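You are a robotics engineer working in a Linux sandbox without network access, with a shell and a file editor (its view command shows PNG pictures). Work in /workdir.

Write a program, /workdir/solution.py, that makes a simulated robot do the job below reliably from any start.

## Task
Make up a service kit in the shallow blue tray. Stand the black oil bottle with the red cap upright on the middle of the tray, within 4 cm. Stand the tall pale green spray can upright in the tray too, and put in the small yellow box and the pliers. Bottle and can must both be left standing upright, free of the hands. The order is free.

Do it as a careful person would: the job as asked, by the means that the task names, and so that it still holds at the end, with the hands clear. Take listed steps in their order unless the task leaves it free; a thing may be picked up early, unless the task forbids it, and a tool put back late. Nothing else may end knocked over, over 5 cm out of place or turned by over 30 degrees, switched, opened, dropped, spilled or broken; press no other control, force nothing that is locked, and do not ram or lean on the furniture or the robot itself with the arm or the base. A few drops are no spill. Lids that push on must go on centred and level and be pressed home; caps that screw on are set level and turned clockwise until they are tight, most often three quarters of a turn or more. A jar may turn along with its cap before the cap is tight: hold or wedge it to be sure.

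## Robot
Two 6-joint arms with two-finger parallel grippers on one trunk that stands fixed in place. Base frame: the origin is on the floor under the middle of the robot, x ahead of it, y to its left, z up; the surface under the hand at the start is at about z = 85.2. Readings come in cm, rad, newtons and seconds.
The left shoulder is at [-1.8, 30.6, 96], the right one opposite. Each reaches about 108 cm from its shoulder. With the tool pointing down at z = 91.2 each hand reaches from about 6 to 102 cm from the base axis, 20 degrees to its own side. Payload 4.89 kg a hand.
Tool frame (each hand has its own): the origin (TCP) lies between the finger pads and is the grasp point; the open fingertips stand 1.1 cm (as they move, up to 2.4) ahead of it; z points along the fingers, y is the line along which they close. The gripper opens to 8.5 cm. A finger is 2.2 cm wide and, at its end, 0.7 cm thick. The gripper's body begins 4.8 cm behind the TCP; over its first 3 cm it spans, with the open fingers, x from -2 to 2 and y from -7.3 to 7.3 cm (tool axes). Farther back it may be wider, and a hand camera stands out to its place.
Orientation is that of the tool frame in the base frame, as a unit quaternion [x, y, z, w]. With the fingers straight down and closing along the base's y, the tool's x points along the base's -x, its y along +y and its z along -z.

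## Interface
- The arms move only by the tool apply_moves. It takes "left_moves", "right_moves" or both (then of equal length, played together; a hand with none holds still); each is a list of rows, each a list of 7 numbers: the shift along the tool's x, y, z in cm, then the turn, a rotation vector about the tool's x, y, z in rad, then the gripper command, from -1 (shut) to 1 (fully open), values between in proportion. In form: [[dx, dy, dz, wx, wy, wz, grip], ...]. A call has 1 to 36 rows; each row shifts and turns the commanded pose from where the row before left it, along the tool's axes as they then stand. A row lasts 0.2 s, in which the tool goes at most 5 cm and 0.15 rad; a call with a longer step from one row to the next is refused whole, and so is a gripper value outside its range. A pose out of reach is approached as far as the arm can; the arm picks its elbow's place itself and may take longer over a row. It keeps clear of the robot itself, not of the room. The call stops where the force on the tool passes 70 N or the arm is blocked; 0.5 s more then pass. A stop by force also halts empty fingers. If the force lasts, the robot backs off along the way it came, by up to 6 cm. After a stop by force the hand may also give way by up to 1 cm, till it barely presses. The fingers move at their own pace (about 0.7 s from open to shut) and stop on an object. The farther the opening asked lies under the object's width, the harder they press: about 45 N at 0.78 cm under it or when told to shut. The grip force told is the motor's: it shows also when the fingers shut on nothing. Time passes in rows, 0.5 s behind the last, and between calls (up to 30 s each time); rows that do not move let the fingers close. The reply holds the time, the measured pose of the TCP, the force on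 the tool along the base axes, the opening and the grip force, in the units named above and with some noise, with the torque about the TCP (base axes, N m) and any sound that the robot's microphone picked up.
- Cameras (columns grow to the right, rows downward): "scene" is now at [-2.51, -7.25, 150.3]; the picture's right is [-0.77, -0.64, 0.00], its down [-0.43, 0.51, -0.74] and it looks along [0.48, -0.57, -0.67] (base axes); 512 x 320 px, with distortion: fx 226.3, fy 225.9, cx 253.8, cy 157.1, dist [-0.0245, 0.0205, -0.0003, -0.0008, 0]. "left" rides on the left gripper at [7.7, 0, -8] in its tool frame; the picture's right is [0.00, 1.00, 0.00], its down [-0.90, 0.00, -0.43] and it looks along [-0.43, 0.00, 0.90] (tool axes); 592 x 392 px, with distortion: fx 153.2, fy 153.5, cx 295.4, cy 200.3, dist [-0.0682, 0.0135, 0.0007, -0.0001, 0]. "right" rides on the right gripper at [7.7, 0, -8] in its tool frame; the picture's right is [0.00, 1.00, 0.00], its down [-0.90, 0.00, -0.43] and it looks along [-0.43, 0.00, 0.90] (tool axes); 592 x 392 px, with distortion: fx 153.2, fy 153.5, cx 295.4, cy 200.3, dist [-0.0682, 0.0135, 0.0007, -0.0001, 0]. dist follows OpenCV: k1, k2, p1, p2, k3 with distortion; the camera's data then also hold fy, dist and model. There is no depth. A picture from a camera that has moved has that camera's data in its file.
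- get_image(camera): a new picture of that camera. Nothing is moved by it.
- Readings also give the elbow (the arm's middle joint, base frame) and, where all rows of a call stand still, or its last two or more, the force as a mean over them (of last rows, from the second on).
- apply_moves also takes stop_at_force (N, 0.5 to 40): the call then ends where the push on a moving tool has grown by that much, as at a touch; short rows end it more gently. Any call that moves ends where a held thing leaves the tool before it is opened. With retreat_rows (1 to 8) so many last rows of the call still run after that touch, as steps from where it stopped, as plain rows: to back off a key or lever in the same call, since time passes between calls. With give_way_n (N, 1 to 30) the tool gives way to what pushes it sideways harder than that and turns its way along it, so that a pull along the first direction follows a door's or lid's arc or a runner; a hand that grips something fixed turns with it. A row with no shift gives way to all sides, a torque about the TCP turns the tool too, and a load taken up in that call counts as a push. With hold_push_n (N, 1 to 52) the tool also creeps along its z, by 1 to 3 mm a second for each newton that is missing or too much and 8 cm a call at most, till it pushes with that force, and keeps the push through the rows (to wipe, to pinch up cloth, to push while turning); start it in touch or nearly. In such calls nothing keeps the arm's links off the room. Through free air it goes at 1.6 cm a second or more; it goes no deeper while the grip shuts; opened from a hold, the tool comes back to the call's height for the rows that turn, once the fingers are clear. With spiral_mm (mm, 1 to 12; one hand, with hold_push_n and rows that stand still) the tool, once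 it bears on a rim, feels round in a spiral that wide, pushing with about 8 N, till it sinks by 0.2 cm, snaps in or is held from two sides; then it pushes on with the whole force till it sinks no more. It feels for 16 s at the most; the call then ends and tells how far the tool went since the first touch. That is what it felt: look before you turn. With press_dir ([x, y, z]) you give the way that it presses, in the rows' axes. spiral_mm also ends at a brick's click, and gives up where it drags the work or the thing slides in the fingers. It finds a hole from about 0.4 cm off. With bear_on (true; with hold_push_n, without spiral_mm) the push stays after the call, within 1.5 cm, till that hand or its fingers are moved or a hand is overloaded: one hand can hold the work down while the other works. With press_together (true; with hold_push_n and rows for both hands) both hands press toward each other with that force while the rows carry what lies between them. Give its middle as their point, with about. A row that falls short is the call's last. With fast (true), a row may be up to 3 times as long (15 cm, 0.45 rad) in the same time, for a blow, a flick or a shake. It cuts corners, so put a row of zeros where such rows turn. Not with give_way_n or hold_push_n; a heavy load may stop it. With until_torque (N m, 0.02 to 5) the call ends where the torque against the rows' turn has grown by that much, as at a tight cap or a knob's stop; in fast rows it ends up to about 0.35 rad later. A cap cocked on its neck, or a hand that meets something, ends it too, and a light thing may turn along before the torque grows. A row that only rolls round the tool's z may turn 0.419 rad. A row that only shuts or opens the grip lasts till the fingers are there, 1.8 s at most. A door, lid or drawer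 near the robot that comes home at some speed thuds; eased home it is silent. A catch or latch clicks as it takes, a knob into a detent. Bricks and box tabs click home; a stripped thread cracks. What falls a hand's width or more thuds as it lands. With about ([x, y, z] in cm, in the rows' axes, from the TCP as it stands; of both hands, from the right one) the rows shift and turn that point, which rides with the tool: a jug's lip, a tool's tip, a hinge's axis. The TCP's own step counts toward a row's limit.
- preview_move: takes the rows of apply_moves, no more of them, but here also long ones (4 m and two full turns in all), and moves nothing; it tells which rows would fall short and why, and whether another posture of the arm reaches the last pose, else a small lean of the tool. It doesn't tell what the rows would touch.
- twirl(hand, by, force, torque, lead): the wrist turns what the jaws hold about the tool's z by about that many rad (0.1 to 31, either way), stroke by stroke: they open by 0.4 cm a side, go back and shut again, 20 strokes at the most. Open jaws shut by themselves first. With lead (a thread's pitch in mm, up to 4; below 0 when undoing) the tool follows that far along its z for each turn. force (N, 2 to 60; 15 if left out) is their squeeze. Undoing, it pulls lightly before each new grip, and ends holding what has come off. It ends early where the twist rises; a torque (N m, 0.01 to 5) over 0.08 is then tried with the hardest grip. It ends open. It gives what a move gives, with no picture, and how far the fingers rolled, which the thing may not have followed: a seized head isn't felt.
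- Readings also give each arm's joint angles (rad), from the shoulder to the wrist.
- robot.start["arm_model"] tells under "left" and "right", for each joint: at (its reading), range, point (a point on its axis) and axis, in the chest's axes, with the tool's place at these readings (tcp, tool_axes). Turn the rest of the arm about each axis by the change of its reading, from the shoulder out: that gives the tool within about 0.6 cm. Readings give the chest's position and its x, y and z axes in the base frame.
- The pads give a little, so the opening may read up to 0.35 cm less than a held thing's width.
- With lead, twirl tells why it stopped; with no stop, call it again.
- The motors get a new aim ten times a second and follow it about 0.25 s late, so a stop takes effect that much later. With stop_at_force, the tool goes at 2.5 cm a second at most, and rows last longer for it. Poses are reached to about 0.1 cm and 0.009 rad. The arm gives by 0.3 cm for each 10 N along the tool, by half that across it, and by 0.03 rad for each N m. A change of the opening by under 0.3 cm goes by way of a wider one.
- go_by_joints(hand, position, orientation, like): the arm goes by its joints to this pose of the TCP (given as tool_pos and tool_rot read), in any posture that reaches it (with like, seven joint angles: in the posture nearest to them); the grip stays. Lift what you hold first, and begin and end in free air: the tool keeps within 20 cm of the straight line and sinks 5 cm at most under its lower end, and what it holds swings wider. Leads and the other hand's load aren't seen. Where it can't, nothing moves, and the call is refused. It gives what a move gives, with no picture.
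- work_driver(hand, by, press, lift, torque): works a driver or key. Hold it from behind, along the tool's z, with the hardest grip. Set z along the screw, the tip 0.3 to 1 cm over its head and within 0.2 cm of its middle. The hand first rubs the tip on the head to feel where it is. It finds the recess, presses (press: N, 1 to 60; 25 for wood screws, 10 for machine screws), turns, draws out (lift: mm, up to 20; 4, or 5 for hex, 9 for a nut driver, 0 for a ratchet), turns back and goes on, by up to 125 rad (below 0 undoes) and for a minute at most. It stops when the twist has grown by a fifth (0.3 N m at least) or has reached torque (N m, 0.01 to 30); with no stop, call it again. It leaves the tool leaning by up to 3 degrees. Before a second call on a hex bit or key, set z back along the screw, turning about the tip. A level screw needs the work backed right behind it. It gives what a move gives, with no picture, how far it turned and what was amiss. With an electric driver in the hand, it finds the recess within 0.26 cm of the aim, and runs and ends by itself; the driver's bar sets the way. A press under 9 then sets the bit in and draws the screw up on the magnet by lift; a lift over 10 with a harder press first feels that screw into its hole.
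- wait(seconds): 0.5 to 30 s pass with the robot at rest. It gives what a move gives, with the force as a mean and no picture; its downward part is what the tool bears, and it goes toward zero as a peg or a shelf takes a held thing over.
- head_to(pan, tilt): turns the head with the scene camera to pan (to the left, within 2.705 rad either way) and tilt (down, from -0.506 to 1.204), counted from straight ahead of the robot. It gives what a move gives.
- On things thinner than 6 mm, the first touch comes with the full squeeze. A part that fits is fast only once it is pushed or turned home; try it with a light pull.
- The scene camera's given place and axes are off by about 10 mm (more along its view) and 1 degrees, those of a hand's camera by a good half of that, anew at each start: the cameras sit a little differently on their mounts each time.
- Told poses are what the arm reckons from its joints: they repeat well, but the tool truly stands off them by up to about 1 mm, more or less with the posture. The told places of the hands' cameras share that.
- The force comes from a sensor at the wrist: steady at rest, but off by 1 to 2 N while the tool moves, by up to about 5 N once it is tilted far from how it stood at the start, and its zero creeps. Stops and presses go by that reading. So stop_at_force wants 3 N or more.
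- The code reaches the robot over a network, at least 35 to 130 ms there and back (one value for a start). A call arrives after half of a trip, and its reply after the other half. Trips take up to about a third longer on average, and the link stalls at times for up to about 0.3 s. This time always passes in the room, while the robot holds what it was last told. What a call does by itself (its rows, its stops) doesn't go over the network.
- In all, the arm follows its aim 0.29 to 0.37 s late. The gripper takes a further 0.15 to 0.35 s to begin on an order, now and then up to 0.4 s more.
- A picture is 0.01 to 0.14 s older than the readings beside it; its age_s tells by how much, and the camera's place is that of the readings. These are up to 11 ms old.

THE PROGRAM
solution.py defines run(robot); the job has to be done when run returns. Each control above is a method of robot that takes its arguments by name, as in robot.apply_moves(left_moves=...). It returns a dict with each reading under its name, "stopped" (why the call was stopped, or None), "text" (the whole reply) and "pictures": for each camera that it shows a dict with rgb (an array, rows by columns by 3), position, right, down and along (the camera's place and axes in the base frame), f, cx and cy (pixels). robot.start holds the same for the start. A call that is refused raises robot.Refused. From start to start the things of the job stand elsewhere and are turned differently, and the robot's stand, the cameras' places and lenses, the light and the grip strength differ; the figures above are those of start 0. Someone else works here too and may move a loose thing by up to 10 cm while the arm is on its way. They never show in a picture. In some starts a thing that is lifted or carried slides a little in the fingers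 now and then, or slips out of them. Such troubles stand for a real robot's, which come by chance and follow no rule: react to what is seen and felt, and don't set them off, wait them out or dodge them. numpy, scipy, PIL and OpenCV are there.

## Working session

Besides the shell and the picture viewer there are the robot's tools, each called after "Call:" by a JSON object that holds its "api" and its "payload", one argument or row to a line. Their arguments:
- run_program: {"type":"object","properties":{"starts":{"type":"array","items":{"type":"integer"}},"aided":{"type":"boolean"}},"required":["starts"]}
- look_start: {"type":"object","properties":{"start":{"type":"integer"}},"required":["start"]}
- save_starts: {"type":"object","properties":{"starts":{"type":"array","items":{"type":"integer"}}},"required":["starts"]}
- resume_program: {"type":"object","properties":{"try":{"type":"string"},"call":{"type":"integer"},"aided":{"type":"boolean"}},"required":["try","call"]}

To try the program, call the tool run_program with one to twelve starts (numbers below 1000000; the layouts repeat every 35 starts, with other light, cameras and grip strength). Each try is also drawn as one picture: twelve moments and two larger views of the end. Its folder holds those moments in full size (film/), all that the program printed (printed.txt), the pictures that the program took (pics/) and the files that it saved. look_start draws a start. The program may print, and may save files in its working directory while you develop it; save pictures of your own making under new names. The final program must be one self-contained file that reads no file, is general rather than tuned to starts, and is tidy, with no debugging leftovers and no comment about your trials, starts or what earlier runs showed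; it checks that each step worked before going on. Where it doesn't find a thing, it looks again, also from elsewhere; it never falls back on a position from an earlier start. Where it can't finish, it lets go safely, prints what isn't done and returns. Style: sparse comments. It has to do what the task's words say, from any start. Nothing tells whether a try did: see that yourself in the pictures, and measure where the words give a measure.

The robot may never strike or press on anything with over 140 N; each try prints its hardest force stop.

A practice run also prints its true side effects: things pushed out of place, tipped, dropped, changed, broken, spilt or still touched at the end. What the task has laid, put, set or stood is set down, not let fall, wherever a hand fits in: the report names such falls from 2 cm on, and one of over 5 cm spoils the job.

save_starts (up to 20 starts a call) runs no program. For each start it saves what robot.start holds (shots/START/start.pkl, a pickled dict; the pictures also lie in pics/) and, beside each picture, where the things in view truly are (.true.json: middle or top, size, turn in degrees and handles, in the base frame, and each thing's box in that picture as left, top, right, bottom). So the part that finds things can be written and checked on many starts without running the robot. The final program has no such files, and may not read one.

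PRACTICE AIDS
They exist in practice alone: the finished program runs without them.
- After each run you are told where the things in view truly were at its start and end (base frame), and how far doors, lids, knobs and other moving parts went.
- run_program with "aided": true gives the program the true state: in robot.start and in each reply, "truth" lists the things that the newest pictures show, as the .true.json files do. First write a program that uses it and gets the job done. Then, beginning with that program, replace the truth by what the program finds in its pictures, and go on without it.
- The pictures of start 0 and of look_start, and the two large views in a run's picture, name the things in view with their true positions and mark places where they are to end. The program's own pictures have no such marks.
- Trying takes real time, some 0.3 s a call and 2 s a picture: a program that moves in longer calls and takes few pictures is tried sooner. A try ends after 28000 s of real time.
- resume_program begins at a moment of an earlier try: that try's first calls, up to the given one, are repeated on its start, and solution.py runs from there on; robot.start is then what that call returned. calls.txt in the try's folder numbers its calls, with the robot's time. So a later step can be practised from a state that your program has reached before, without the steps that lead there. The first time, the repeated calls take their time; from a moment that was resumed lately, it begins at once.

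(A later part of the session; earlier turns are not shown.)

```bash
cd /workdir && wc -l src/*.py && cat src/a_head.py src/b_arm.py src/c_camera.py
```

```text
   90 src/a_head.py
  118 src/b_arm.py
  176 src/c_camera.py
  208 src/d_find.py
   70 src/d_map.py
  165 src/e_room.py
  147 src/f_plan.py
  168 src/g_job.py
 1142 total
"""Make up a service kit: oil bottle, spray can, yellow box and pliers go into the blue tray.

Lengths are in cm, angles in rad, in the robot's base frame. A thing's own frame has its origin
in the middle of its foot and z up.
"""
import copy
import itertools
from collections import namedtuple

import cv2
import numpy as np
from scipy import ndimage, optimize
from scipy.spatial.transform import Rotation

BENCH = 85.2
TRAY_FLOOR = BENCH + 0.4
FULL_OPEN = 8.5
UP = np.array([0.0, 0.0, 1.0])
HANDS = ("left", "right")

Pose = namedtuple("Pose", "p R")


def unit(v):
    v = np.asarray(v, float)
    return v / (np.linalg.norm(v, axis=-1, keepdims=True) + 1e-12)


def turn(vector):
    vector = np.asarray(vector, float)
    return Rotation.from_rotvec(vector.reshape(-1, 3)).as_matrix().reshape(vector.shape[:-1] + (3, 3))


def turn_z(angle):
    return turn(np.multiply.outer(angle, UP))


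def turn_between(R0, R1):
    return Rotation.from_matrix(R1 @ R0.T).as_rotvec()


def heading(R):
    return np.arctan2(R[1, 0] - R[0, 1], R[0, 0] + R[1, 1])


def wrap(angle, period=2 * np.pi):
    return (angle + period / 2) % period - period / 2


def apply(pose, points):
    return pose.p[..., None, :] + points @ np.swapaxes(pose.R, -1, -2)


def compose(a, b):
    return Pose(a.p + (a.R @ b.p[..., None])[..., 0], a.R @ b.R)


def invert(pose):
    R = np.swapaxes(pose.R, -1, -2)
    return Pose(-(R @ pose.p[..., None])[..., 0], R)


def shifted(pose, by):
    return Pose(pose.p + by, pose.R)


def nth(poses, index):
    return Pose(poses.p[index], poses.R[index])


def stack(poses):
    return Pose(np.array([q.p for q in poses]), np.array([q.R for q in poses]))


def join(paths):
    return Pose(np.concatenate([q.p for q in paths]), np.concatenate([q.R for q in paths]))


def standing(x, y, yaw=0.0, z=BENCH):
    return Pose(np.array([x, y, z], float), turn_z(yaw))


def tool_axes(yaw, lean=0.0):
    """Fingers down with the camera toward yaw, then leaning about the line along which they close."""
    return turn_z(yaw) @ np.diag([1.0, -1.0, -1.0]) @ turn([0.0, lean, 0.0])


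def lean_of(R):
    return np.arccos(np.clip(R[..., 2, 2], -1, 1))


# ---------------------------------------------------------------- the robot's shape

class Arm:
    """Closed-form kinematics in the elbow-up posture, and the links as balls."""

    UPPER, FORE, SIDE, LINK, TOOL = 42.5, 39.2, 13.4, 10.0, 24.2
    LOW = np.array([-2.85, -1.55, 0.22, -1.05, 0.45, -2.93])
    HIGH = np.array([2.85, 1.85, 2.80, 4.65, 2.70, 2.93])
    RADII = np.repeat([9.3, 8.0, 6.4, 5.6, 5.2], [5, 2, 8, 3, 3])

    def __init__(self, hand, start):
        model = start["arm_model"][hand]
        self.base = np.add(model["point"][0], start["chest position"])
        self.mirror = np.array([1.0, -1.0 if hand == "left" else 1.0, 1.0])

    def shoulder(self, angles):
        return self.base + 13.8 * np.c_[-np.sin(angles), np.cos(angles), 0 * angles] * self.mirror

    def solve(self, tool):
        """Joint angles, whether they are within reach, and the middles of the links' balls."""
        x, z = tool.R[..., 0] * self.mirror, tool.R[..., 2] * self.mirror
        wrist = (tool.p - self.base) * self.mirror - self.TOOL * z
        radius = np.hypot(wrist[..., 0], wrist[..., 1])
        q1 = np.arctan2(wrist[..., 1], wrist[..., 0]) - np.arcsin(self.SIDE / np.maximum(radius, self.SIDE))
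        out = np.stack([np.cos(q1), np.sin(q1), 0 * q1], -1)
        side = np.cross(UP, out)

        def along(angle):
            return np.sin(angle)[..., None] * out + np.cos(angle)[..., None] * UP

        q5 = np.arccos(np.clip((z * side).sum(-1), -1, 1))
        pitch = np.arctan2((z * out).sum(-1), z[..., 2]) % (2 * np.pi) - np.pi / 2
        link = along(pitch)
        far, high = ((wrist - self.LINK * link) * out).sum(-1), (wrist - self.LINK * link)[..., 2]
        bend = (far ** 2 + high ** 2 - self.UPPER ** 2 - self.FORE ** 2) / (2 * self.UPPER * self.FORE)
        q3 = np.arccos(np.clip(bend, -1, 1))
        q2 = np.arctan2(far, high) - np.arctan2(self.FORE * np.sin(q3), self.UPPER + self.FORE * np.cos(q3))
        q6 = np.arctan2((np.cross(-link, x) * z).sum(-1), (-link * x).sum(-1))
        q = np.stack([q1, q2, q3, q2 + q3 + np.pi / 2 - pitch, q5, q6], -1)
        ok = (radius > self.SIDE + 3) & np.all((q > self.LOW) & (q < self.HIGH), -1)

        upper, fore = self.UPPER * along(q2), self.FORE * along(q2 + q3)
        balls = [13.8 * side + t * upper for t in np.linspace(0, 1, 5)]
        balls += [upper + 0.7 * side, upper + 0.7 * side + 0.12 * fore]
        balls += [upper + 0.7 * side + t * fore for t in np.linspace(0.25, 1, 8)]
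        balls += [upper + fore + s * side for s in (5.0, 9.5, 13.4)]
        balls += [wrist - 5 * link, wrist, wrist - 2 * z]
        return q, ok, self.base + np.stack(balls, -2) * self.mirror


def finger_reach(opening):
    return np.sqrt(5.7 ** 2 - (opening / 2 - 0.6) ** 2) - 3.3


FINGER_BALLS = 12


def hand_balls(opening, camera):
    """Rows of x, y, z, radius in the tool frame; the pads come first."""
    half, tip = opening / 2, finger_reach(opening)
    balls = [(x, s * (half + 0.5), tip - back, 0.62) for back in (0.62, 1.7, 2.8) for s in (-1, 1) for x in (-0.5, 0.5)]
    for s in (-1, 1):
        knuckle, top = np.array([s * (half + 2.1), tip - 5.3]), np.array([s * 6.1, -6.2 - 0.27 * opening])
        balls += [(0, s * (half + 0.9), tip - 4.3, 1.3), (0, *knuckle, 1.4), (0, *(knuckle + top) / 2, 1.4), (0, *top, 1.5)]
        balls += [(x, s * y, z, r) for x in (-0.8, 0.8) for y, z, r in ((1.1, -6.05, 1.25), (0.6 * half + 0.9, tip - 6.4, 1.2))]
    balls += [(0, 0, -11.6, 4.4), (0, 0, -15.5, 4.5), (0, 0, -19.5, 4.5), (0, 2, -9, 2.4), (0, -2, -9, 2.4), (-4, 0, -10.3, 2.4)]
    balls += [(*(camera + [0.5, 0, -1.1]), 2.1), (*(camera * [0.6, 0.6, 1] + [0, 0, -2.6]), 1.4)]
    return np.array(balls, float)


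# ---------------------------------------------------------------- the things' shapes

def ring(half_x, half_y, corner, z, n=24):
    a = (np.arange(n) + 0.5) * 2 * np.pi / n
    return np.c_[np.sign(np.cos(a)) * (half_x - corner) + corner * np.cos(a),
                 np.sign(np.sin(a)) * (half_y - corner) + corner * np.sin(a), np.full(n, z)]


def drum(radius, low, high):
    return np.concatenate([ring(radius, radius, radius, z) for z in (low, high)])


# blocks: middle x, half length, half width, corner radius, bottom, top
BLOCKS = {
    "bottle": [(0, 5.9, 2.95, 1.2, 0, 16.2), (0, 4.6, 2.6, 1.5, 16, 17.9), (0, 3.0, 2.0, 1.5, 17.5, 19.4), (0, 2, 2, 2, 19, 22.6)],
    "can": [(0, 3.3, 3.3, 3.3, 0, 19.2), (0, 2.5, 2.5, 2.5, 19, 20.6), (0, 1.5, 1.5, 1.5, 20, 23.7)],
    "box": [(0, 1.3, 1.5, 0, 0, 8.5)],
    "pliers": [(-6.3, 4.2, 3.1, 1.0, 0, 1.2), (1.1, 3.4, 1.1, 1.0, 0, 1.2)],
}
BALLS = {
    "bottle": [(x, 0, z, 3.0) for x in (-3, 0, 3) for z in (3, 6.5, 10, 13.5)] + [(0, 0, 17, 2.8), (0, 0, 21, 2)]
    + [(x, y, 0.8, 0.8) for x in (-5, 0, 5) for y in (-2.1, 2.1)],
    "can": [(0, 0, z, 3.3) for z in (3.3, 6.5, 9.7, 12.9, 16.1)] + [(0, 0, 21.7, 2)]
    + [(*p, 0.8) for p in ring(2.5, 2.5, 2.5, 0.8, 8)],
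    "box": [(0, 0, z, 1.8) for z in (1.8, 4.2, 6.8)] + [(x, y, 0.5, 0.5) for x in (-0.9, 0.9) for y in (-1.1, 1.1)],
    "pliers": [(x, s * y, 0.7, 0.7) for x, y in ((-9.8, 2.7), (-7, 2.6), (-4.5, 1.8), (-2, 0.7), (0.5, 0.4), (3.8, 0)) for s in (-1, 1)],
}
BALLS = {name: np.array(rows, float) for name, rows in BALLS.items()}
TRAY_HALF, TRAY_HEIGHT, TRAY_CORNER = (20.0, 12.5), 3.8, 2.8


def outline_distance(x, y, half_x, half_y, corner):
    dx, dy = np.abs(x) - half_x + corner, np.abs(y) - half_y + corner
    return np.hypot(np.maximum(dx, 0), np.maximum(dy, 0)) + np.minimum(np.maximum(dx, dy), 0) - corner


def prism_distance(across, upward):
    return np.hypot(np.maximum(across, 0), np.maximum(upward, 0)) + np.minimum(np.maximum(across, upward), 0)


def distance_to(name, pose, points):
    x, y, z = np.moveaxis((points - pose.p) @ pose.R, -1, 0)
    if name == "tray":
        return prism_distance(np.abs(outline_distance(x, y, *TRAY_HALF, TRAY_CORNER) + 0.9) - 0.9, z - TRAY_HEIGHT)
    return np.min([prism_distance(outline_distance(x - mid, y, hx, hy, corner), np.maximum(low - z, z - high))
                   for mid, hx, hy, corner, low, high in BLOCKS[name]], 0)


# ---------------------------------------------------------------- cameras

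class Camera:
    """A camera's told place on its hand, and the correction found for it."""

    def __init__(self, picture, tool=None):
        self.fix = np.zeros(6)
        self.calibrated = False
        self.mount = None if tool is None else compose(invert(tool), told_pose(picture))
        self.matrix = np.array([[picture["f"], 0, picture["cx"]], [0, picture["fy"], picture["cy"]], [0, 0, 1.0]])
        self.dist = np.array(picture["dist"], float)
        rows, columns = picture["rgb"].shape[:2]
        self.rays = self.unproject(np.dstack(np.meshgrid(np.arange(columns), np.arange(rows))))

    def unproject(self, pixels):
        pixels = np.asarray(pixels, float)
        flat = cv2.undistortPointsIter(pixels.reshape(-1, 1, 2), self.matrix, self.dist, None, None, (3, 40, 1e-7))
        return np.concatenate([flat.reshape(pixels.shape), np.ones(pixels.shape[:-1] + (1,))], -1)

    def project(self, local):
        depth = np.maximum(local[..., 2], 0.05 * np.linalg.norm(local, axis=-1) + 1e-6)
        x, y = local[..., 0] / depth, local[..., 1] / depth
        k1, k2, p1, p2, k3 = self.dist
        r2 = x * x + y * y
        k = 1 + r2 * (k1 + r2 * (k2 + r2 * k3))
        u, v = x * k + 2 * p1 * x * y + p2 * (r2 + 2 * x * x), y * k + p1 * (r2 + 2 * y * y) + 2 * p2 * x * y
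        return np.clip(np.stack([u, v], -1) * np.diag(self.matrix)[:2] + self.matrix[:2, 2], -9999, 9999)

    def correction(self, fix=None):
        fix = self.fix if fix is None else fix
        return Pose(fix[:3], turn(fix[3:]))


def told_pose(picture):
    R = np.array([picture["right"], picture["down"], picture["along"]], float).T
    return Pose(np.array(picture["position"], float), Rotation.from_matrix(R).as_matrix())


def balanced_logs(rgb):
    """Logarithms of the colours, with the cast taken out that the dark greys show."""
    image = cv2.GaussianBlur(rgb.astype(np.float32), (0, 0), 0.7)
    top, low = image.max(2), image.min(2)
    dark = (top < 60) & (top < 1.4 * low + 4)
    if dark.sum() > 500:
        grey = np.median(image[dark], 0) + 2
        image *= np.clip(grey.mean() / grey, 0.85, 1.18)
    return np.log(image + 10)


def colour_masks(r, g, b):
    return {
        "blue": (b - r > 0.27) & (g - r > 0.25 * (b - r)) & (g - r < 0.62 * (b - r)) & (b - r < 1.0) & (b > np.log(80)),
        "red": (r - g > 0.3) & (np.abs(g - b) < 0.3 * (r - g)) & (r > np.log(90)),
        "yellow": (g - b > 0.4) & (np.abs(r - g) < 0.22 * (g - b)) & (g > np.log(55)),
        "green": (g - r > 0.04) & (g - b > 0.05) & (g - r < 0.35) & (g > np.log(85)),
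        "purple": (r - g > 0.13) & (b - g > 0.15) & (np.abs(r - b) < 0.3) & (b > np.log(45)),
    }


class View:
    def __init__(self, camera, picture, opening=None):
        self.camera, self.opening = camera, opening
        self.rgb = np.ascontiguousarray(picture["rgb"])
        self.told = told_pose(picture)
        self.logs = balanced_logs(self.rgb)
        self.masks = colour_masks(*np.moveaxis(self.logs, 2, 0))
        self.update()

    def update(self):
        self.pose = compose(self.told, self.camera.correction())
        self.free = np.ones(self.rgb.shape[:2], bool)
        if self.camera.mount is not None:
            self.tool = compose(self.told, invert(self.camera.mount))
            balls = hand_balls(self.opening, self.camera.mount.p)[:-2]
            self.free = ~self.covered(apply(self.tool, balls[:, :3]), balls[:, 3] + (0.2 if self.camera.calibrated else 0.8))
        self.inner = cv2.erode(self.free.view(np.uint8), np.ones((5, 5)), borderValue=0) > 0
        self.patches = {colour: cv2.connectedComponentsWithStats(np.uint8(mask & self.free), ltype=cv2.CV_16U)[1:]
                        for colour, mask in self.masks.items()}

    def local(self, points):
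        return (points - self.pose.p) @ self.pose.R

    def project(self, points):
        return self.camera.project(self.local(points))

    def on_level(self, pixels, z):
        rays = self.camera.unproject(pixels) @ self.pose.R.T
        return self.pose.p + rays * ((z - self.pose.p[2]) / np.minimum(rays[..., 2], -1e-3))[..., None]

    def covered(self, points, radii):
        """The pixels that show any of these balls."""
        rays, mask = unit(self.camera.rays[::2, ::2]), False
        for middle, radius in zip(self.local(points), radii):
            far = np.linalg.norm(middle)
            if far > radius:
                mask = mask | (rays @ middle > np.sqrt(far ** 2 - radius ** 2))
        return cv2.resize(np.uint8(mask), self.rgb.shape[1::-1], interpolation=cv2.INTER_NEAREST) > 0

    def sample(self, image, points):
        """The image's values at these points, and whether they are in sight."""
        at = np.atleast_3d(self.project(points).reshape(points.shape[0], -1, 2)).astype(np.float32)
        values = cv2.remap(image, at, None, cv2.INTER_LINEAR, borderMode=cv2.BORDER_REPLICATE)
        seen = cv2.remap(self.free.view(np.uint8), at, None, cv2.INTER_NEAREST) > 0
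        return values.reshape(points.shape[:-1] + image.shape[2:]), seen.reshape(points.shape[:-1])

    def silhouette(self, points):
        """The pixels within the convex outline of these points."""
        mask = np.zeros(self.rgb.shape[:2], np.uint8)
        local = self.local(points)
        local = local[local[:, 2] > 0.2 * np.linalg.norm(local, axis=1)]
        if len(local) > 2:
            hull = cv2.convexHull(np.float32(local[:, :2] / local[:, 2:]))[:, 0]
            edge = np.linspace(hull, np.roll(hull, -1, 0), 8, axis=1).reshape(-1, 2)
            cv2.fillPoly(mask, [np.int32(self.camera.project(np.c_[edge, np.ones(len(edge))]) * 8)], 1, shift=3)
        return mask > 0


def level_grid(middle, half, step, z):
    a = np.arange(-half, half, step)
    return np.stack(np.meshgrid(middle[0] + a, middle[1] + a, [z], indexing="ij"), -1)[:, :, 0]


def log_grey(view):
    return np.log(cv2.GaussianBlur(view.rgb.astype(np.float32).mean(2), (0, 0), 0.6) + 12)


def matched_pixels(views, middle, step=0.25):
    """Corners matched between each pair of views, after laying the views onto the bench."""
    grid = level_grid(middle, 50, step, BENCH + 0.5)
    flat = []
    for view in views:
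        image, seen = view.sample(log_grey(view), grid)
        image = np.uint8(np.clip(128 + 150 * (image - cv2.GaussianBlur(image, (0, 0), 6)), 0, 255))
        steep = unit(view.pose.p - grid)[..., 2] > 0.5
        flat.append((image, cv2.erode(np.uint8(seen & steep), np.ones((21, 21)))))
    flow = dict(winSize=(21, 21), maxLevel=2, criteria=(3, 30, 0.01))
    for i, j in itertools.combinations(range(len(views)), 2):
        (a, free_a), (b, free_b) = flat[i], flat[j]
        corners = cv2.goodFeaturesToTrack(a, 150, 0.01, 9, mask=free_a & free_b, blockSize=9)
        if corners is None:
            continue
        there, found, _ = cv2.calcOpticalFlowPyrLK(a, b, corners, None, **flow)
        back, _, _ = cv2.calcOpticalFlowPyrLK(b, a, there, None, **flow)
        good = (found[:, 0] > 0) & (np.linalg.norm(back - corners, axis=2)[:, 0] < 0.4)
        for k in np.flatnonzero(good):
            patches = [cv2.getRectSubPix(image, (17, 17), tuple(map(float, at[k, 0]))) for image, at in ((a, corners), (b, there))]
            good[k] = cv2.matchTemplate(*patches, cv2.TM_CCOEFF_NORMED)[0, 0] > 0.8
        if good.sum() > 3:
            yield i, j, *(views[n].local(grid[0, 0] + np.c_[at[good, 0, ::-1] * step, np.zeros(good.sum())])
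                          for n, at in ((i, corners), (j, there)))


def calibrate(camera, views, middle):
    """Finds how the camera truly sits on the hand, from views with the hand turned in different ways."""
    for _ in range(2):
        pairs = [(i, j, unit(a), unit(b)) for i, j, a, b in matched_pixels(views, middle)]
        if sum(len(pair[2]) for pair in pairs) < 60:
            return

        def misses(fix):
            poses = [compose(view.told, camera.correction(fix)) for view in views]
            out = [fix / [0.4, 0.4, 0.8, 0.008, 0.008, 0.008] * 0.3]
            for i, j, a, b in pairs:
                a, b, apart = a @ poses[i].R.T, b @ poses[j].R.T, poses[j].p - poses[i].p
                out.append((np.cross(a, b) @ apart) / (np.linalg.norm(np.cross(unit(a + b), apart), axis=1) + 1) / 0.002)
                on_bench = [pose.p + ray * ((BENCH + 0.1 - pose.p[2]) / ray[:, 2:]) for pose, ray in ((poses[i], a), (poses[j], b))]
                out.append((on_bench[0] - on_bench[1]) @ unit(apart * [1, 1, 0]) / 0.2)
            return np.concatenate(out)

        for scale in (4.0, 1.0):
            camera.fix = optimize.least_squares(misses, camera.fix, loss="cauchy", f_scale=scale, x_scale="jac").x
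        camera.calibrated = True
        for view in views:
            view.update()
```

```bash
cd /workdir && cat src/d_find.py src/d_map.py
```

```text
# ---------------------------------------------------------------- finding things

# the convex, coloured parts by which a thing is known
PARTS = {
    "tray": [("blue", np.concatenate([ring(*TRAY_HALF, TRAY_CORNER, TRAY_HEIGHT - 0.2), ring(19.2, 11.7, 2.4, 0.1)]))],
    "bottle": [("red", drum(1.97, 20.4, 22.6))],
    "can": [("purple", drum(1.45, 21.2, 23.6)), ("green", drum(3.25, 0.3, 18.0))],
    "box": [("yellow", np.array(list(itertools.product((-1.3, 1.3), (-1.5, 1.5), (0, 8.5)))))],
}
UPRIGHT = standing(0, 0, z=0)
LYING = {name: Pose(height * UP, turn([np.pi / 2, 0, 0])) for name, height in (("bottle", 2.9), ("can", 3.25), ("box", 1.45))}
SLACK = {"tray": 0.5, "bottle": 0.2, "can": 0.2, "box": 0.2}

Sighting = namedtuple("Sighting", "pose score")


def patch_at(view, colour, points):
    """The colour patch that lies where these points show, and the pixels that they should fill."""
    labels, stats, _ = view.patches[colour]
    shape = view.silhouette(points) & view.free
    overlap = np.bincount(labels[shape], minlength=len(stats))
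    mine = overlap > 0.3 * np.minimum(stats[:, 4], shape.sum())
    mine[0] = False
    return mine[labels], shape


def edge_rays(view, patch):
    """Rays to the patch's convex edge, without the stretches where the hand or the picture's border cuts it."""
    contours = cv2.findContours(patch.view(np.uint8), cv2.RETR_EXTERNAL, cv2.CHAIN_APPROX_NONE)[0]
    if not contours:
        return np.zeros((0, 3))
    x, y = np.concatenate(contours)[:, 0].T
    rays = unit(view.camera.rays[y, x])
    on_edge = (outside_by(rays, rays) > -2.0 / view.camera.matrix[0, 0]) & view.inner[y, x]
    return rays[on_edge][::max(1, on_edge.sum() // 50)]


def outside_by(rays, points):
    """The angle by which each ray passes outside the points' convex outline."""
    flat = np.c_[points[:, :2] / np.maximum(points[:, 2:], 0.1 * np.linalg.norm(points, axis=1, keepdims=True)), np.ones(len(points))]
    hull = flat[cv2.convexHull(np.float32(flat[:, :2]), returnPoints=False)[:, 0]]
    return (rays @ unit(np.cross(np.roll(hull, -1, 0), hull)).T).max(1)


def agreement(name, pose, view):
    """How well the picture shows the thing at this pose, and what share of it is in sight."""
    scores, shares = [], []
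    for colour, points in PARTS[name]:
        points = apply(pose, points)
        patch, shape = patch_at(view, colour, points)
        if shape.sum() > 12:
            scores.append((patch & shape).sum() / (patch | shape).sum())
        shares.append(view.sample(view.logs, points)[1].mean() * (shape.sum() > 12))
    return (np.average(scores) if scores else 0.0), np.mean(shares)


def fit(name, pose, views, rounds=2, free=False):
    """Shifts and turns the thing on its level (free: in any way) till its outlines lie on the patches' edges."""
    for scale in SLACK[name] * np.array([6.0, 2.0, 1.0])[-rounds:]:
        edges = [(view, points, edge_rays(view, patch_at(view, colour, apply(pose, points))[0]))
                 for view in views for colour, points in PARTS[name]]
        edges = [edge for edge in edges if len(edge[2]) > 5]
        middle = apply(pose, PARTS[name][0][1]).mean(0)

        def moved(by):
            by = by[1:] if free else np.r_[by[1:3], 0, 0, 0, by[3]]
            R = turn(by[3:] / 10)
            return Pose(middle + by[:3] + R @ (pose.p - middle), R @ pose.R)

        def misses(by):
            out, there, blur = [0.02 * by, 0.3 * by[:1]], moved(by), 0.005 + 0.005 * by[0]
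            for view, points, rays in edges:
                local = view.local(apply(there, points))
                out.append((outside_by(rays, local) - blur) * np.linalg.norm(local.mean(0)))
            return np.concatenate(out)

        pose = moved(optimize.least_squares(misses, np.zeros(7 if free else 4), loss="cauchy", f_scale=scale,
                                            jac=slopes(misses), max_nfev=12, ftol=1e-3).x)
    return pose


def slopes(function, step=0.02):
    return lambda x: (np.array([function(x + d) for d in step * np.eye(len(x))]) - function(x)).T / step


def guesses(name, view, rest, level):
    """A pose for each patch that has about the size of one of the thing's parts."""
    for colour, points in PARTS[name]:
        middle = apply(rest, points).mean(0)
        _, stats, centres = view.patches[colour]
        for area, centre in zip(stats[1:, 4], centres[1:]):
            if area < 10:
                continue
            spot = view.on_level(centre, level(BENCH * UP) + middle[2])
            if np.linalg.norm(spot - view.pose.p) > 160:
                continue
            options = []
            for yaw in np.arange(12) * np.pi / 6:
                pose = compose(standing(*(spot - turn_z(yaw) @ middle)[:2], yaw, level(spot)), rest)
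                shape = view.silhouette(apply(pose, points)) & view.free
                if not 0.2 < area / (shape.sum() + 1) < 2.2:
                    break
                options.append((agreement(name, pose, view)[0], yaw, pose))
                if rest is UPRIGHT and (name in ("bottle", "can") or yaw > 2.5):
                    break
            if options:
                yield max(options)[2]


def sightings(name, view, level, where, lying=False):
    for rest in (UPRIGHT, LYING[name]) if lying and name in LYING else (UPRIGHT,):
        for pose in guesses(name, view, rest, level):
            if where(pose.p):
                pose = fit(name, pose, [view], rounds=3)
                score, share = agreement(name, pose, view)
                if score > 0.4 and share > 0.3 and where(pose.p):
                    yield Sighting(pose, score)


def locate(name, views, level, where, lying=False):
    """The pose that the views agree on best, or None."""
    found = [s.pose for view in views for s in sightings(name, view, level, where, lying)]
    if not found:
        return None
    table = np.array([[agreement(name, pose, view) for view in views] for pose in found])
    best = np.argmax(((table[..., 0] ** 2 - 0.1) * table[..., 1]).sum(1))
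    backers = [view for view, (score, share) in zip(views, table[best]) if score > 0.3 and share > 0.2]
    pose = fit(name, found[best], backers)
    scores = np.array([agreement(name, pose, view) for view in views])
    return Sighting(turned_bottle(pose, views) if name == "bottle" else pose, (scores[:, 0] * scores[:, 1]).sum())


def turned_bottle(pose, views):
    """Turns the bottle about its cap till its pale labels and black sides are where the pictures show them."""
    pairs = []
    for side, half, low, high in ((1, 4.5, 2.5, 11.3), (-1, 4.7, 6.2, 15.3)):
        edges = [(x, z, 0, out) for x in np.linspace(-3.6, 3.6, 5) for z, out in ((low, -1.0), (high, 1.0))]
        edges += [(s * half, z, s * 0.5, 0) for s in (-1, 1) for z in np.linspace(low + 1, high - 1, 4)]
        pairs += [[(x - dx, side * 2.7, z - dz), (x + dx, side * 2.7, z + dz), (0, side, 0)] for x, z, dx, dz in edges]
    on, off, normals = np.array(pairs).transpose(1, 0, 2)
    black = np.array([(s * x, y, z) for s in (-1, 1) for x, z in ((4.9, 15), (3.8, 17)) for y in (-1.7, 0, 1.7)])
    cap = apply(pose, np.array([[0, 0, 21.5]]))[0]
    spins = turn_z(np.arange(120) * np.pi / 60)
    poses = Pose(cap + spins @ (pose.p - cap), spins @ pose.R)
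    on, off, black, normals = apply(poses, on), apply(poses, off), apply(poses, black), normals @ np.swapaxes(poses.R, 1, 2)
    total = np.zeros(len(spins))
    for view in views:
        (pale, seen), (dark, seen_too), (body, seen_body) = (view.sample(view.logs, points) for points in (on, off, black))
        facing = np.clip((unit(view.pose.p - on) * normals).sum(-1) * 5, 0, 1) * seen * seen_too
        total += (facing * np.clip(pale[..., 0] - dark[..., 0], -0.3, 0.8)).sum(1)
        total -= (seen_body * np.clip(body.max(-1) - np.log(70), 0, 0.4)).sum(1)
    return nth(poses, np.argmax(ndimage.gaussian_filter1d(total, 1.0, mode="wrap")))


SLEEVES = [np.array([[-4.8, 2.1], [-5.7, 2.45], [-6.6, 2.7], [-7.5, 2.9], [-8.4, 3.05], [-9.2, 3.05], [-10, 2.95]]),
           np.c_[np.linspace(-3.8, -8.5, 7), np.linspace(-1.7, -1.9, 7)]]
HEAD = np.array([(x, y) for x in (-0.6, 0.3, 1.2, 2.1) for y in (-0.6, 0, 0.6)] + [(3, 0), (3.8, 0)])
HEAD_FLANKS = np.array([(x, y) for x in (-0.6, 0.7, 2, 3.3) for y in (-1.7, 1.7)] + [(5.2, 0), (-2, 0)])
STENCILS = [(0, sleeve, np.concatenate([sleeve + [0, 1.2], sleeve - [0, 1.2]])) for sleeve in SLEEVES] + [(1, HEAD, HEAD_FLANKS)]


def pliers_maps(views, grid, in_tray):
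    """How much each cell stands out from its ground like a blue sleeve and like the steel head."""
    maps = []
    for view in views:
        logs, seen = view.sample(view.logs, grid)
        blue, light = logs[..., 2] - logs[..., 0], logs.mean(-1)
        blue, light = (a - cv2.medianBlur(np.uint8(np.clip(a * 60 + shift, 0, 255)), 17) / 60 + shift / 60
                       for a, shift in ((blue, 100), (light, -100)))
        pair = np.clip(np.where(in_tray, [-light, -blue], [blue, light]) / 0.35, 0, 1)
        maps.append(np.ma.masked_array(pair, [~seen | (unit(view.pose.p - grid)[..., 2] < 0.45)] * 2))
    return np.float32(np.ma.median(np.ma.stack(maps), 0).filled(0))


def locate_pliers(views, level, middle, half, step=0.3):
    grid = level_grid(middle, half + 11, step, BENCH)
    grid[..., 2] = level(grid) + 0.7
    maps = pliers_maps(views, grid, grid[..., 2] > BENCH + 0.9)
    rough = np.array([cv2.GaussianBlur(layer, (0, 0), 0.8) for layer in maps])

    def score(sample, yaw, side):
        R = turn_z(yaw)[:2, :2] * [1, side] / step
        one, other, head = (sample(layer, on @ R.T) - sample(layer, off @ R.T) for layer, on, off in STENCILS)
        return np.minimum(one, other) + 0.25 * (one + other) + 0.5 * head

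    pad = int(11 / step)
    size = len(grid) - 2 * pad

    def everywhere(layer, offsets):
        return sum(rough[layer, i:i + size, j:j + size] for i, j in pad + np.rint(offsets).astype(int)) / len(offsets)

    peaks = []
    for yaw, side in itertools.product(np.arange(60) * np.pi / 30, (1, -1)):
        scores = score(everywhere, yaw, side)
        peaks.append((scores.max(), *(pad + np.array(np.unravel_index(scores.argmax(), scores.shape))), yaw * 20, side))

    def polish(start, side):
        def cost(x):
            return -score(lambda layer, at: ndimage.map_coordinates(maps[layer], (x[:2] + at).T, order=1).mean(), x[2] / 20, side)
        best = optimize.minimize(cost, start, method="Nelder-Mead",
                                 options=dict(initial_simplex=start + np.eye(4, 3), xatol=0.05, fatol=0.002))
        return (-best.fun, *best.x)

    value, i, j, yaw = max(polish(np.array(peak[1:4]), peak[4]) for peak in sorted(peaks)[-4:])
    spot = grid[0, 0] + [i * step, j * step, 0]
    return Sighting(standing(*spot[:2], yaw / 20, level(spot)), value)


# ---------------------------------------------------------------- everything else on the bench

BASELINE = 6.0


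def stereo_ranges(main, other, rays, focal=150.0, search=80):
    """The range along each of the main view's rays; NaN where the two views don't match."""
    x = unit(other.pose.p - main.pose.p)
    y = unit(np.cross(main.pose.R[:, 2], x))
    R = np.c_[x, y, np.cross(x, y)]
    local = rays @ R
    at = local[..., :2] / local[..., 2:] * focal
    low, high = np.maximum(at.min((0, 1)), -340) - [search, 0], np.minimum(at.max((0, 1)), 340)
    u, v = np.meshgrid(np.arange(low[0], high[0]), np.arange(low[1], high[1]))
    plane = np.dstack([u, v, np.full(u.shape, focal)]) @ R.T
    (a, seen_a), (b, seen_b) = (view.sample(np.uint8(np.clip((view.logs - 2.9) * 95, 0, 255)), view.pose.p + plane)
                                for view in (main, other))
    matcher = cv2.StereoSGBM_create(0, search, 5, P1=600, P2=2400, disp12MaxDiff=1, preFilterCap=31, uniquenessRatio=10,
                                    speckleWindowSize=60, speckleRange=1, mode=cv2.STEREO_SGBM_MODE_HH4)
    shift = matcher.compute(a, b).astype(np.float32) / 16
    columns = np.clip(np.arange(shift.shape[1]) - np.rint(shift).astype(int), 0, shift.shape[1] - 1)
    shift[~seen_a | ~np.take_along_axis(seen_b, columns, 1) | (shift < 2)] = np.nan
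    shift = cv2.remap(shift, np.float32(at - low), None, cv2.INTER_NEAREST, borderValue=np.nan)
    return focal * np.linalg.norm(other.pose.p - main.pose.p) / shift / local[..., 2]


class Clutter:
    """A height map, in 1 cm cells, of what is neither the robot nor a thing of the job."""

    def __init__(self, middle, half=65, top=42):
        self.origin = np.array([middle[0] - half, middle[1] - half, BENCH - 3])
        self.cells = self.origin + np.moveaxis(np.mgrid[:2 * half, :2 * half, :top], 0, -1)
        self.solid, self.empty = np.zeros((2,) + self.cells.shape[:3], np.float32)

    def add(self, station, is_known):
        """Takes in a station's views: cells vote solid just behind the surface seen, and empty before it."""
        main = station[-1]
        rays = unit(main.camera.rays) @ main.pose.R.T
        one, other = (stereo_ranges(main, view, rays) for view in station[:-1])
        ranges = np.where(np.abs(1 / one - 1 / other) < 0.007 / BASELINE, (one + other) / 2, np.nan)
        valid = np.isfinite(ranges)
        known = np.zeros(ranges.shape, np.float32)
        known[valid] = is_known(main.pose.p + rays[valid] * ranges[valid, None])
        at = np.float32(main.project(self.cells).reshape(len(self.cells), -1, 2))
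        ranges, known = (cv2.remap(np.float32(image), at, None, cv2.INTER_NEAREST, borderValue=np.nan).reshape(self.solid.shape)
                         for image in (ranges, known))
        far = np.linalg.norm(self.cells - main.pose.p, axis=-1)
        weight = np.minimum(45 / far, 1.2) ** 2
        self.solid += weight * ((far > ranges - 0.5) & (far < ranges + 2.5) & (known == 0))
        self.empty += weight * (far < ranges - 0.7)

    def settle(self, things_distance):
        solid = (self.solid > 0.9) & (self.solid > self.empty)
        self.bench = self.cells[:, :, 0, :2][ndimage.binary_opening(solid[:, :, 1:5].any(2), np.ones((5, 5)))]
        solid[solid] = things_distance(self.cells[solid]) > 1.5
        solid[:, :, :6] = False
        labels = ndimage.label(solid)[0]
        solid &= np.bincount(labels.ravel())[labels] > 40
        steps = np.arange(solid.shape[2])
        self.heights = ndimage.grey_closing(ndimage.median_filter((solid * steps).max(2), 3), 3)
        under = (steps <= self.heights[..., None]) & (self.heights > 0)[..., None]
        under[0, 0, 0] = True
        self.field = np.float32(ndimage.distance_transform_edt(~under) - ndimage.distance_transform_edt(under) + under - 0.5)

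    def distance(self, points):
        at = points - self.origin
        within = np.clip(at, 0, np.array(self.field.shape) - 1)
        return ndimage.map_coordinates(self.field, np.moveaxis(within, -1, 0), order=1) + np.linalg.norm(at - within, axis=-1)
```

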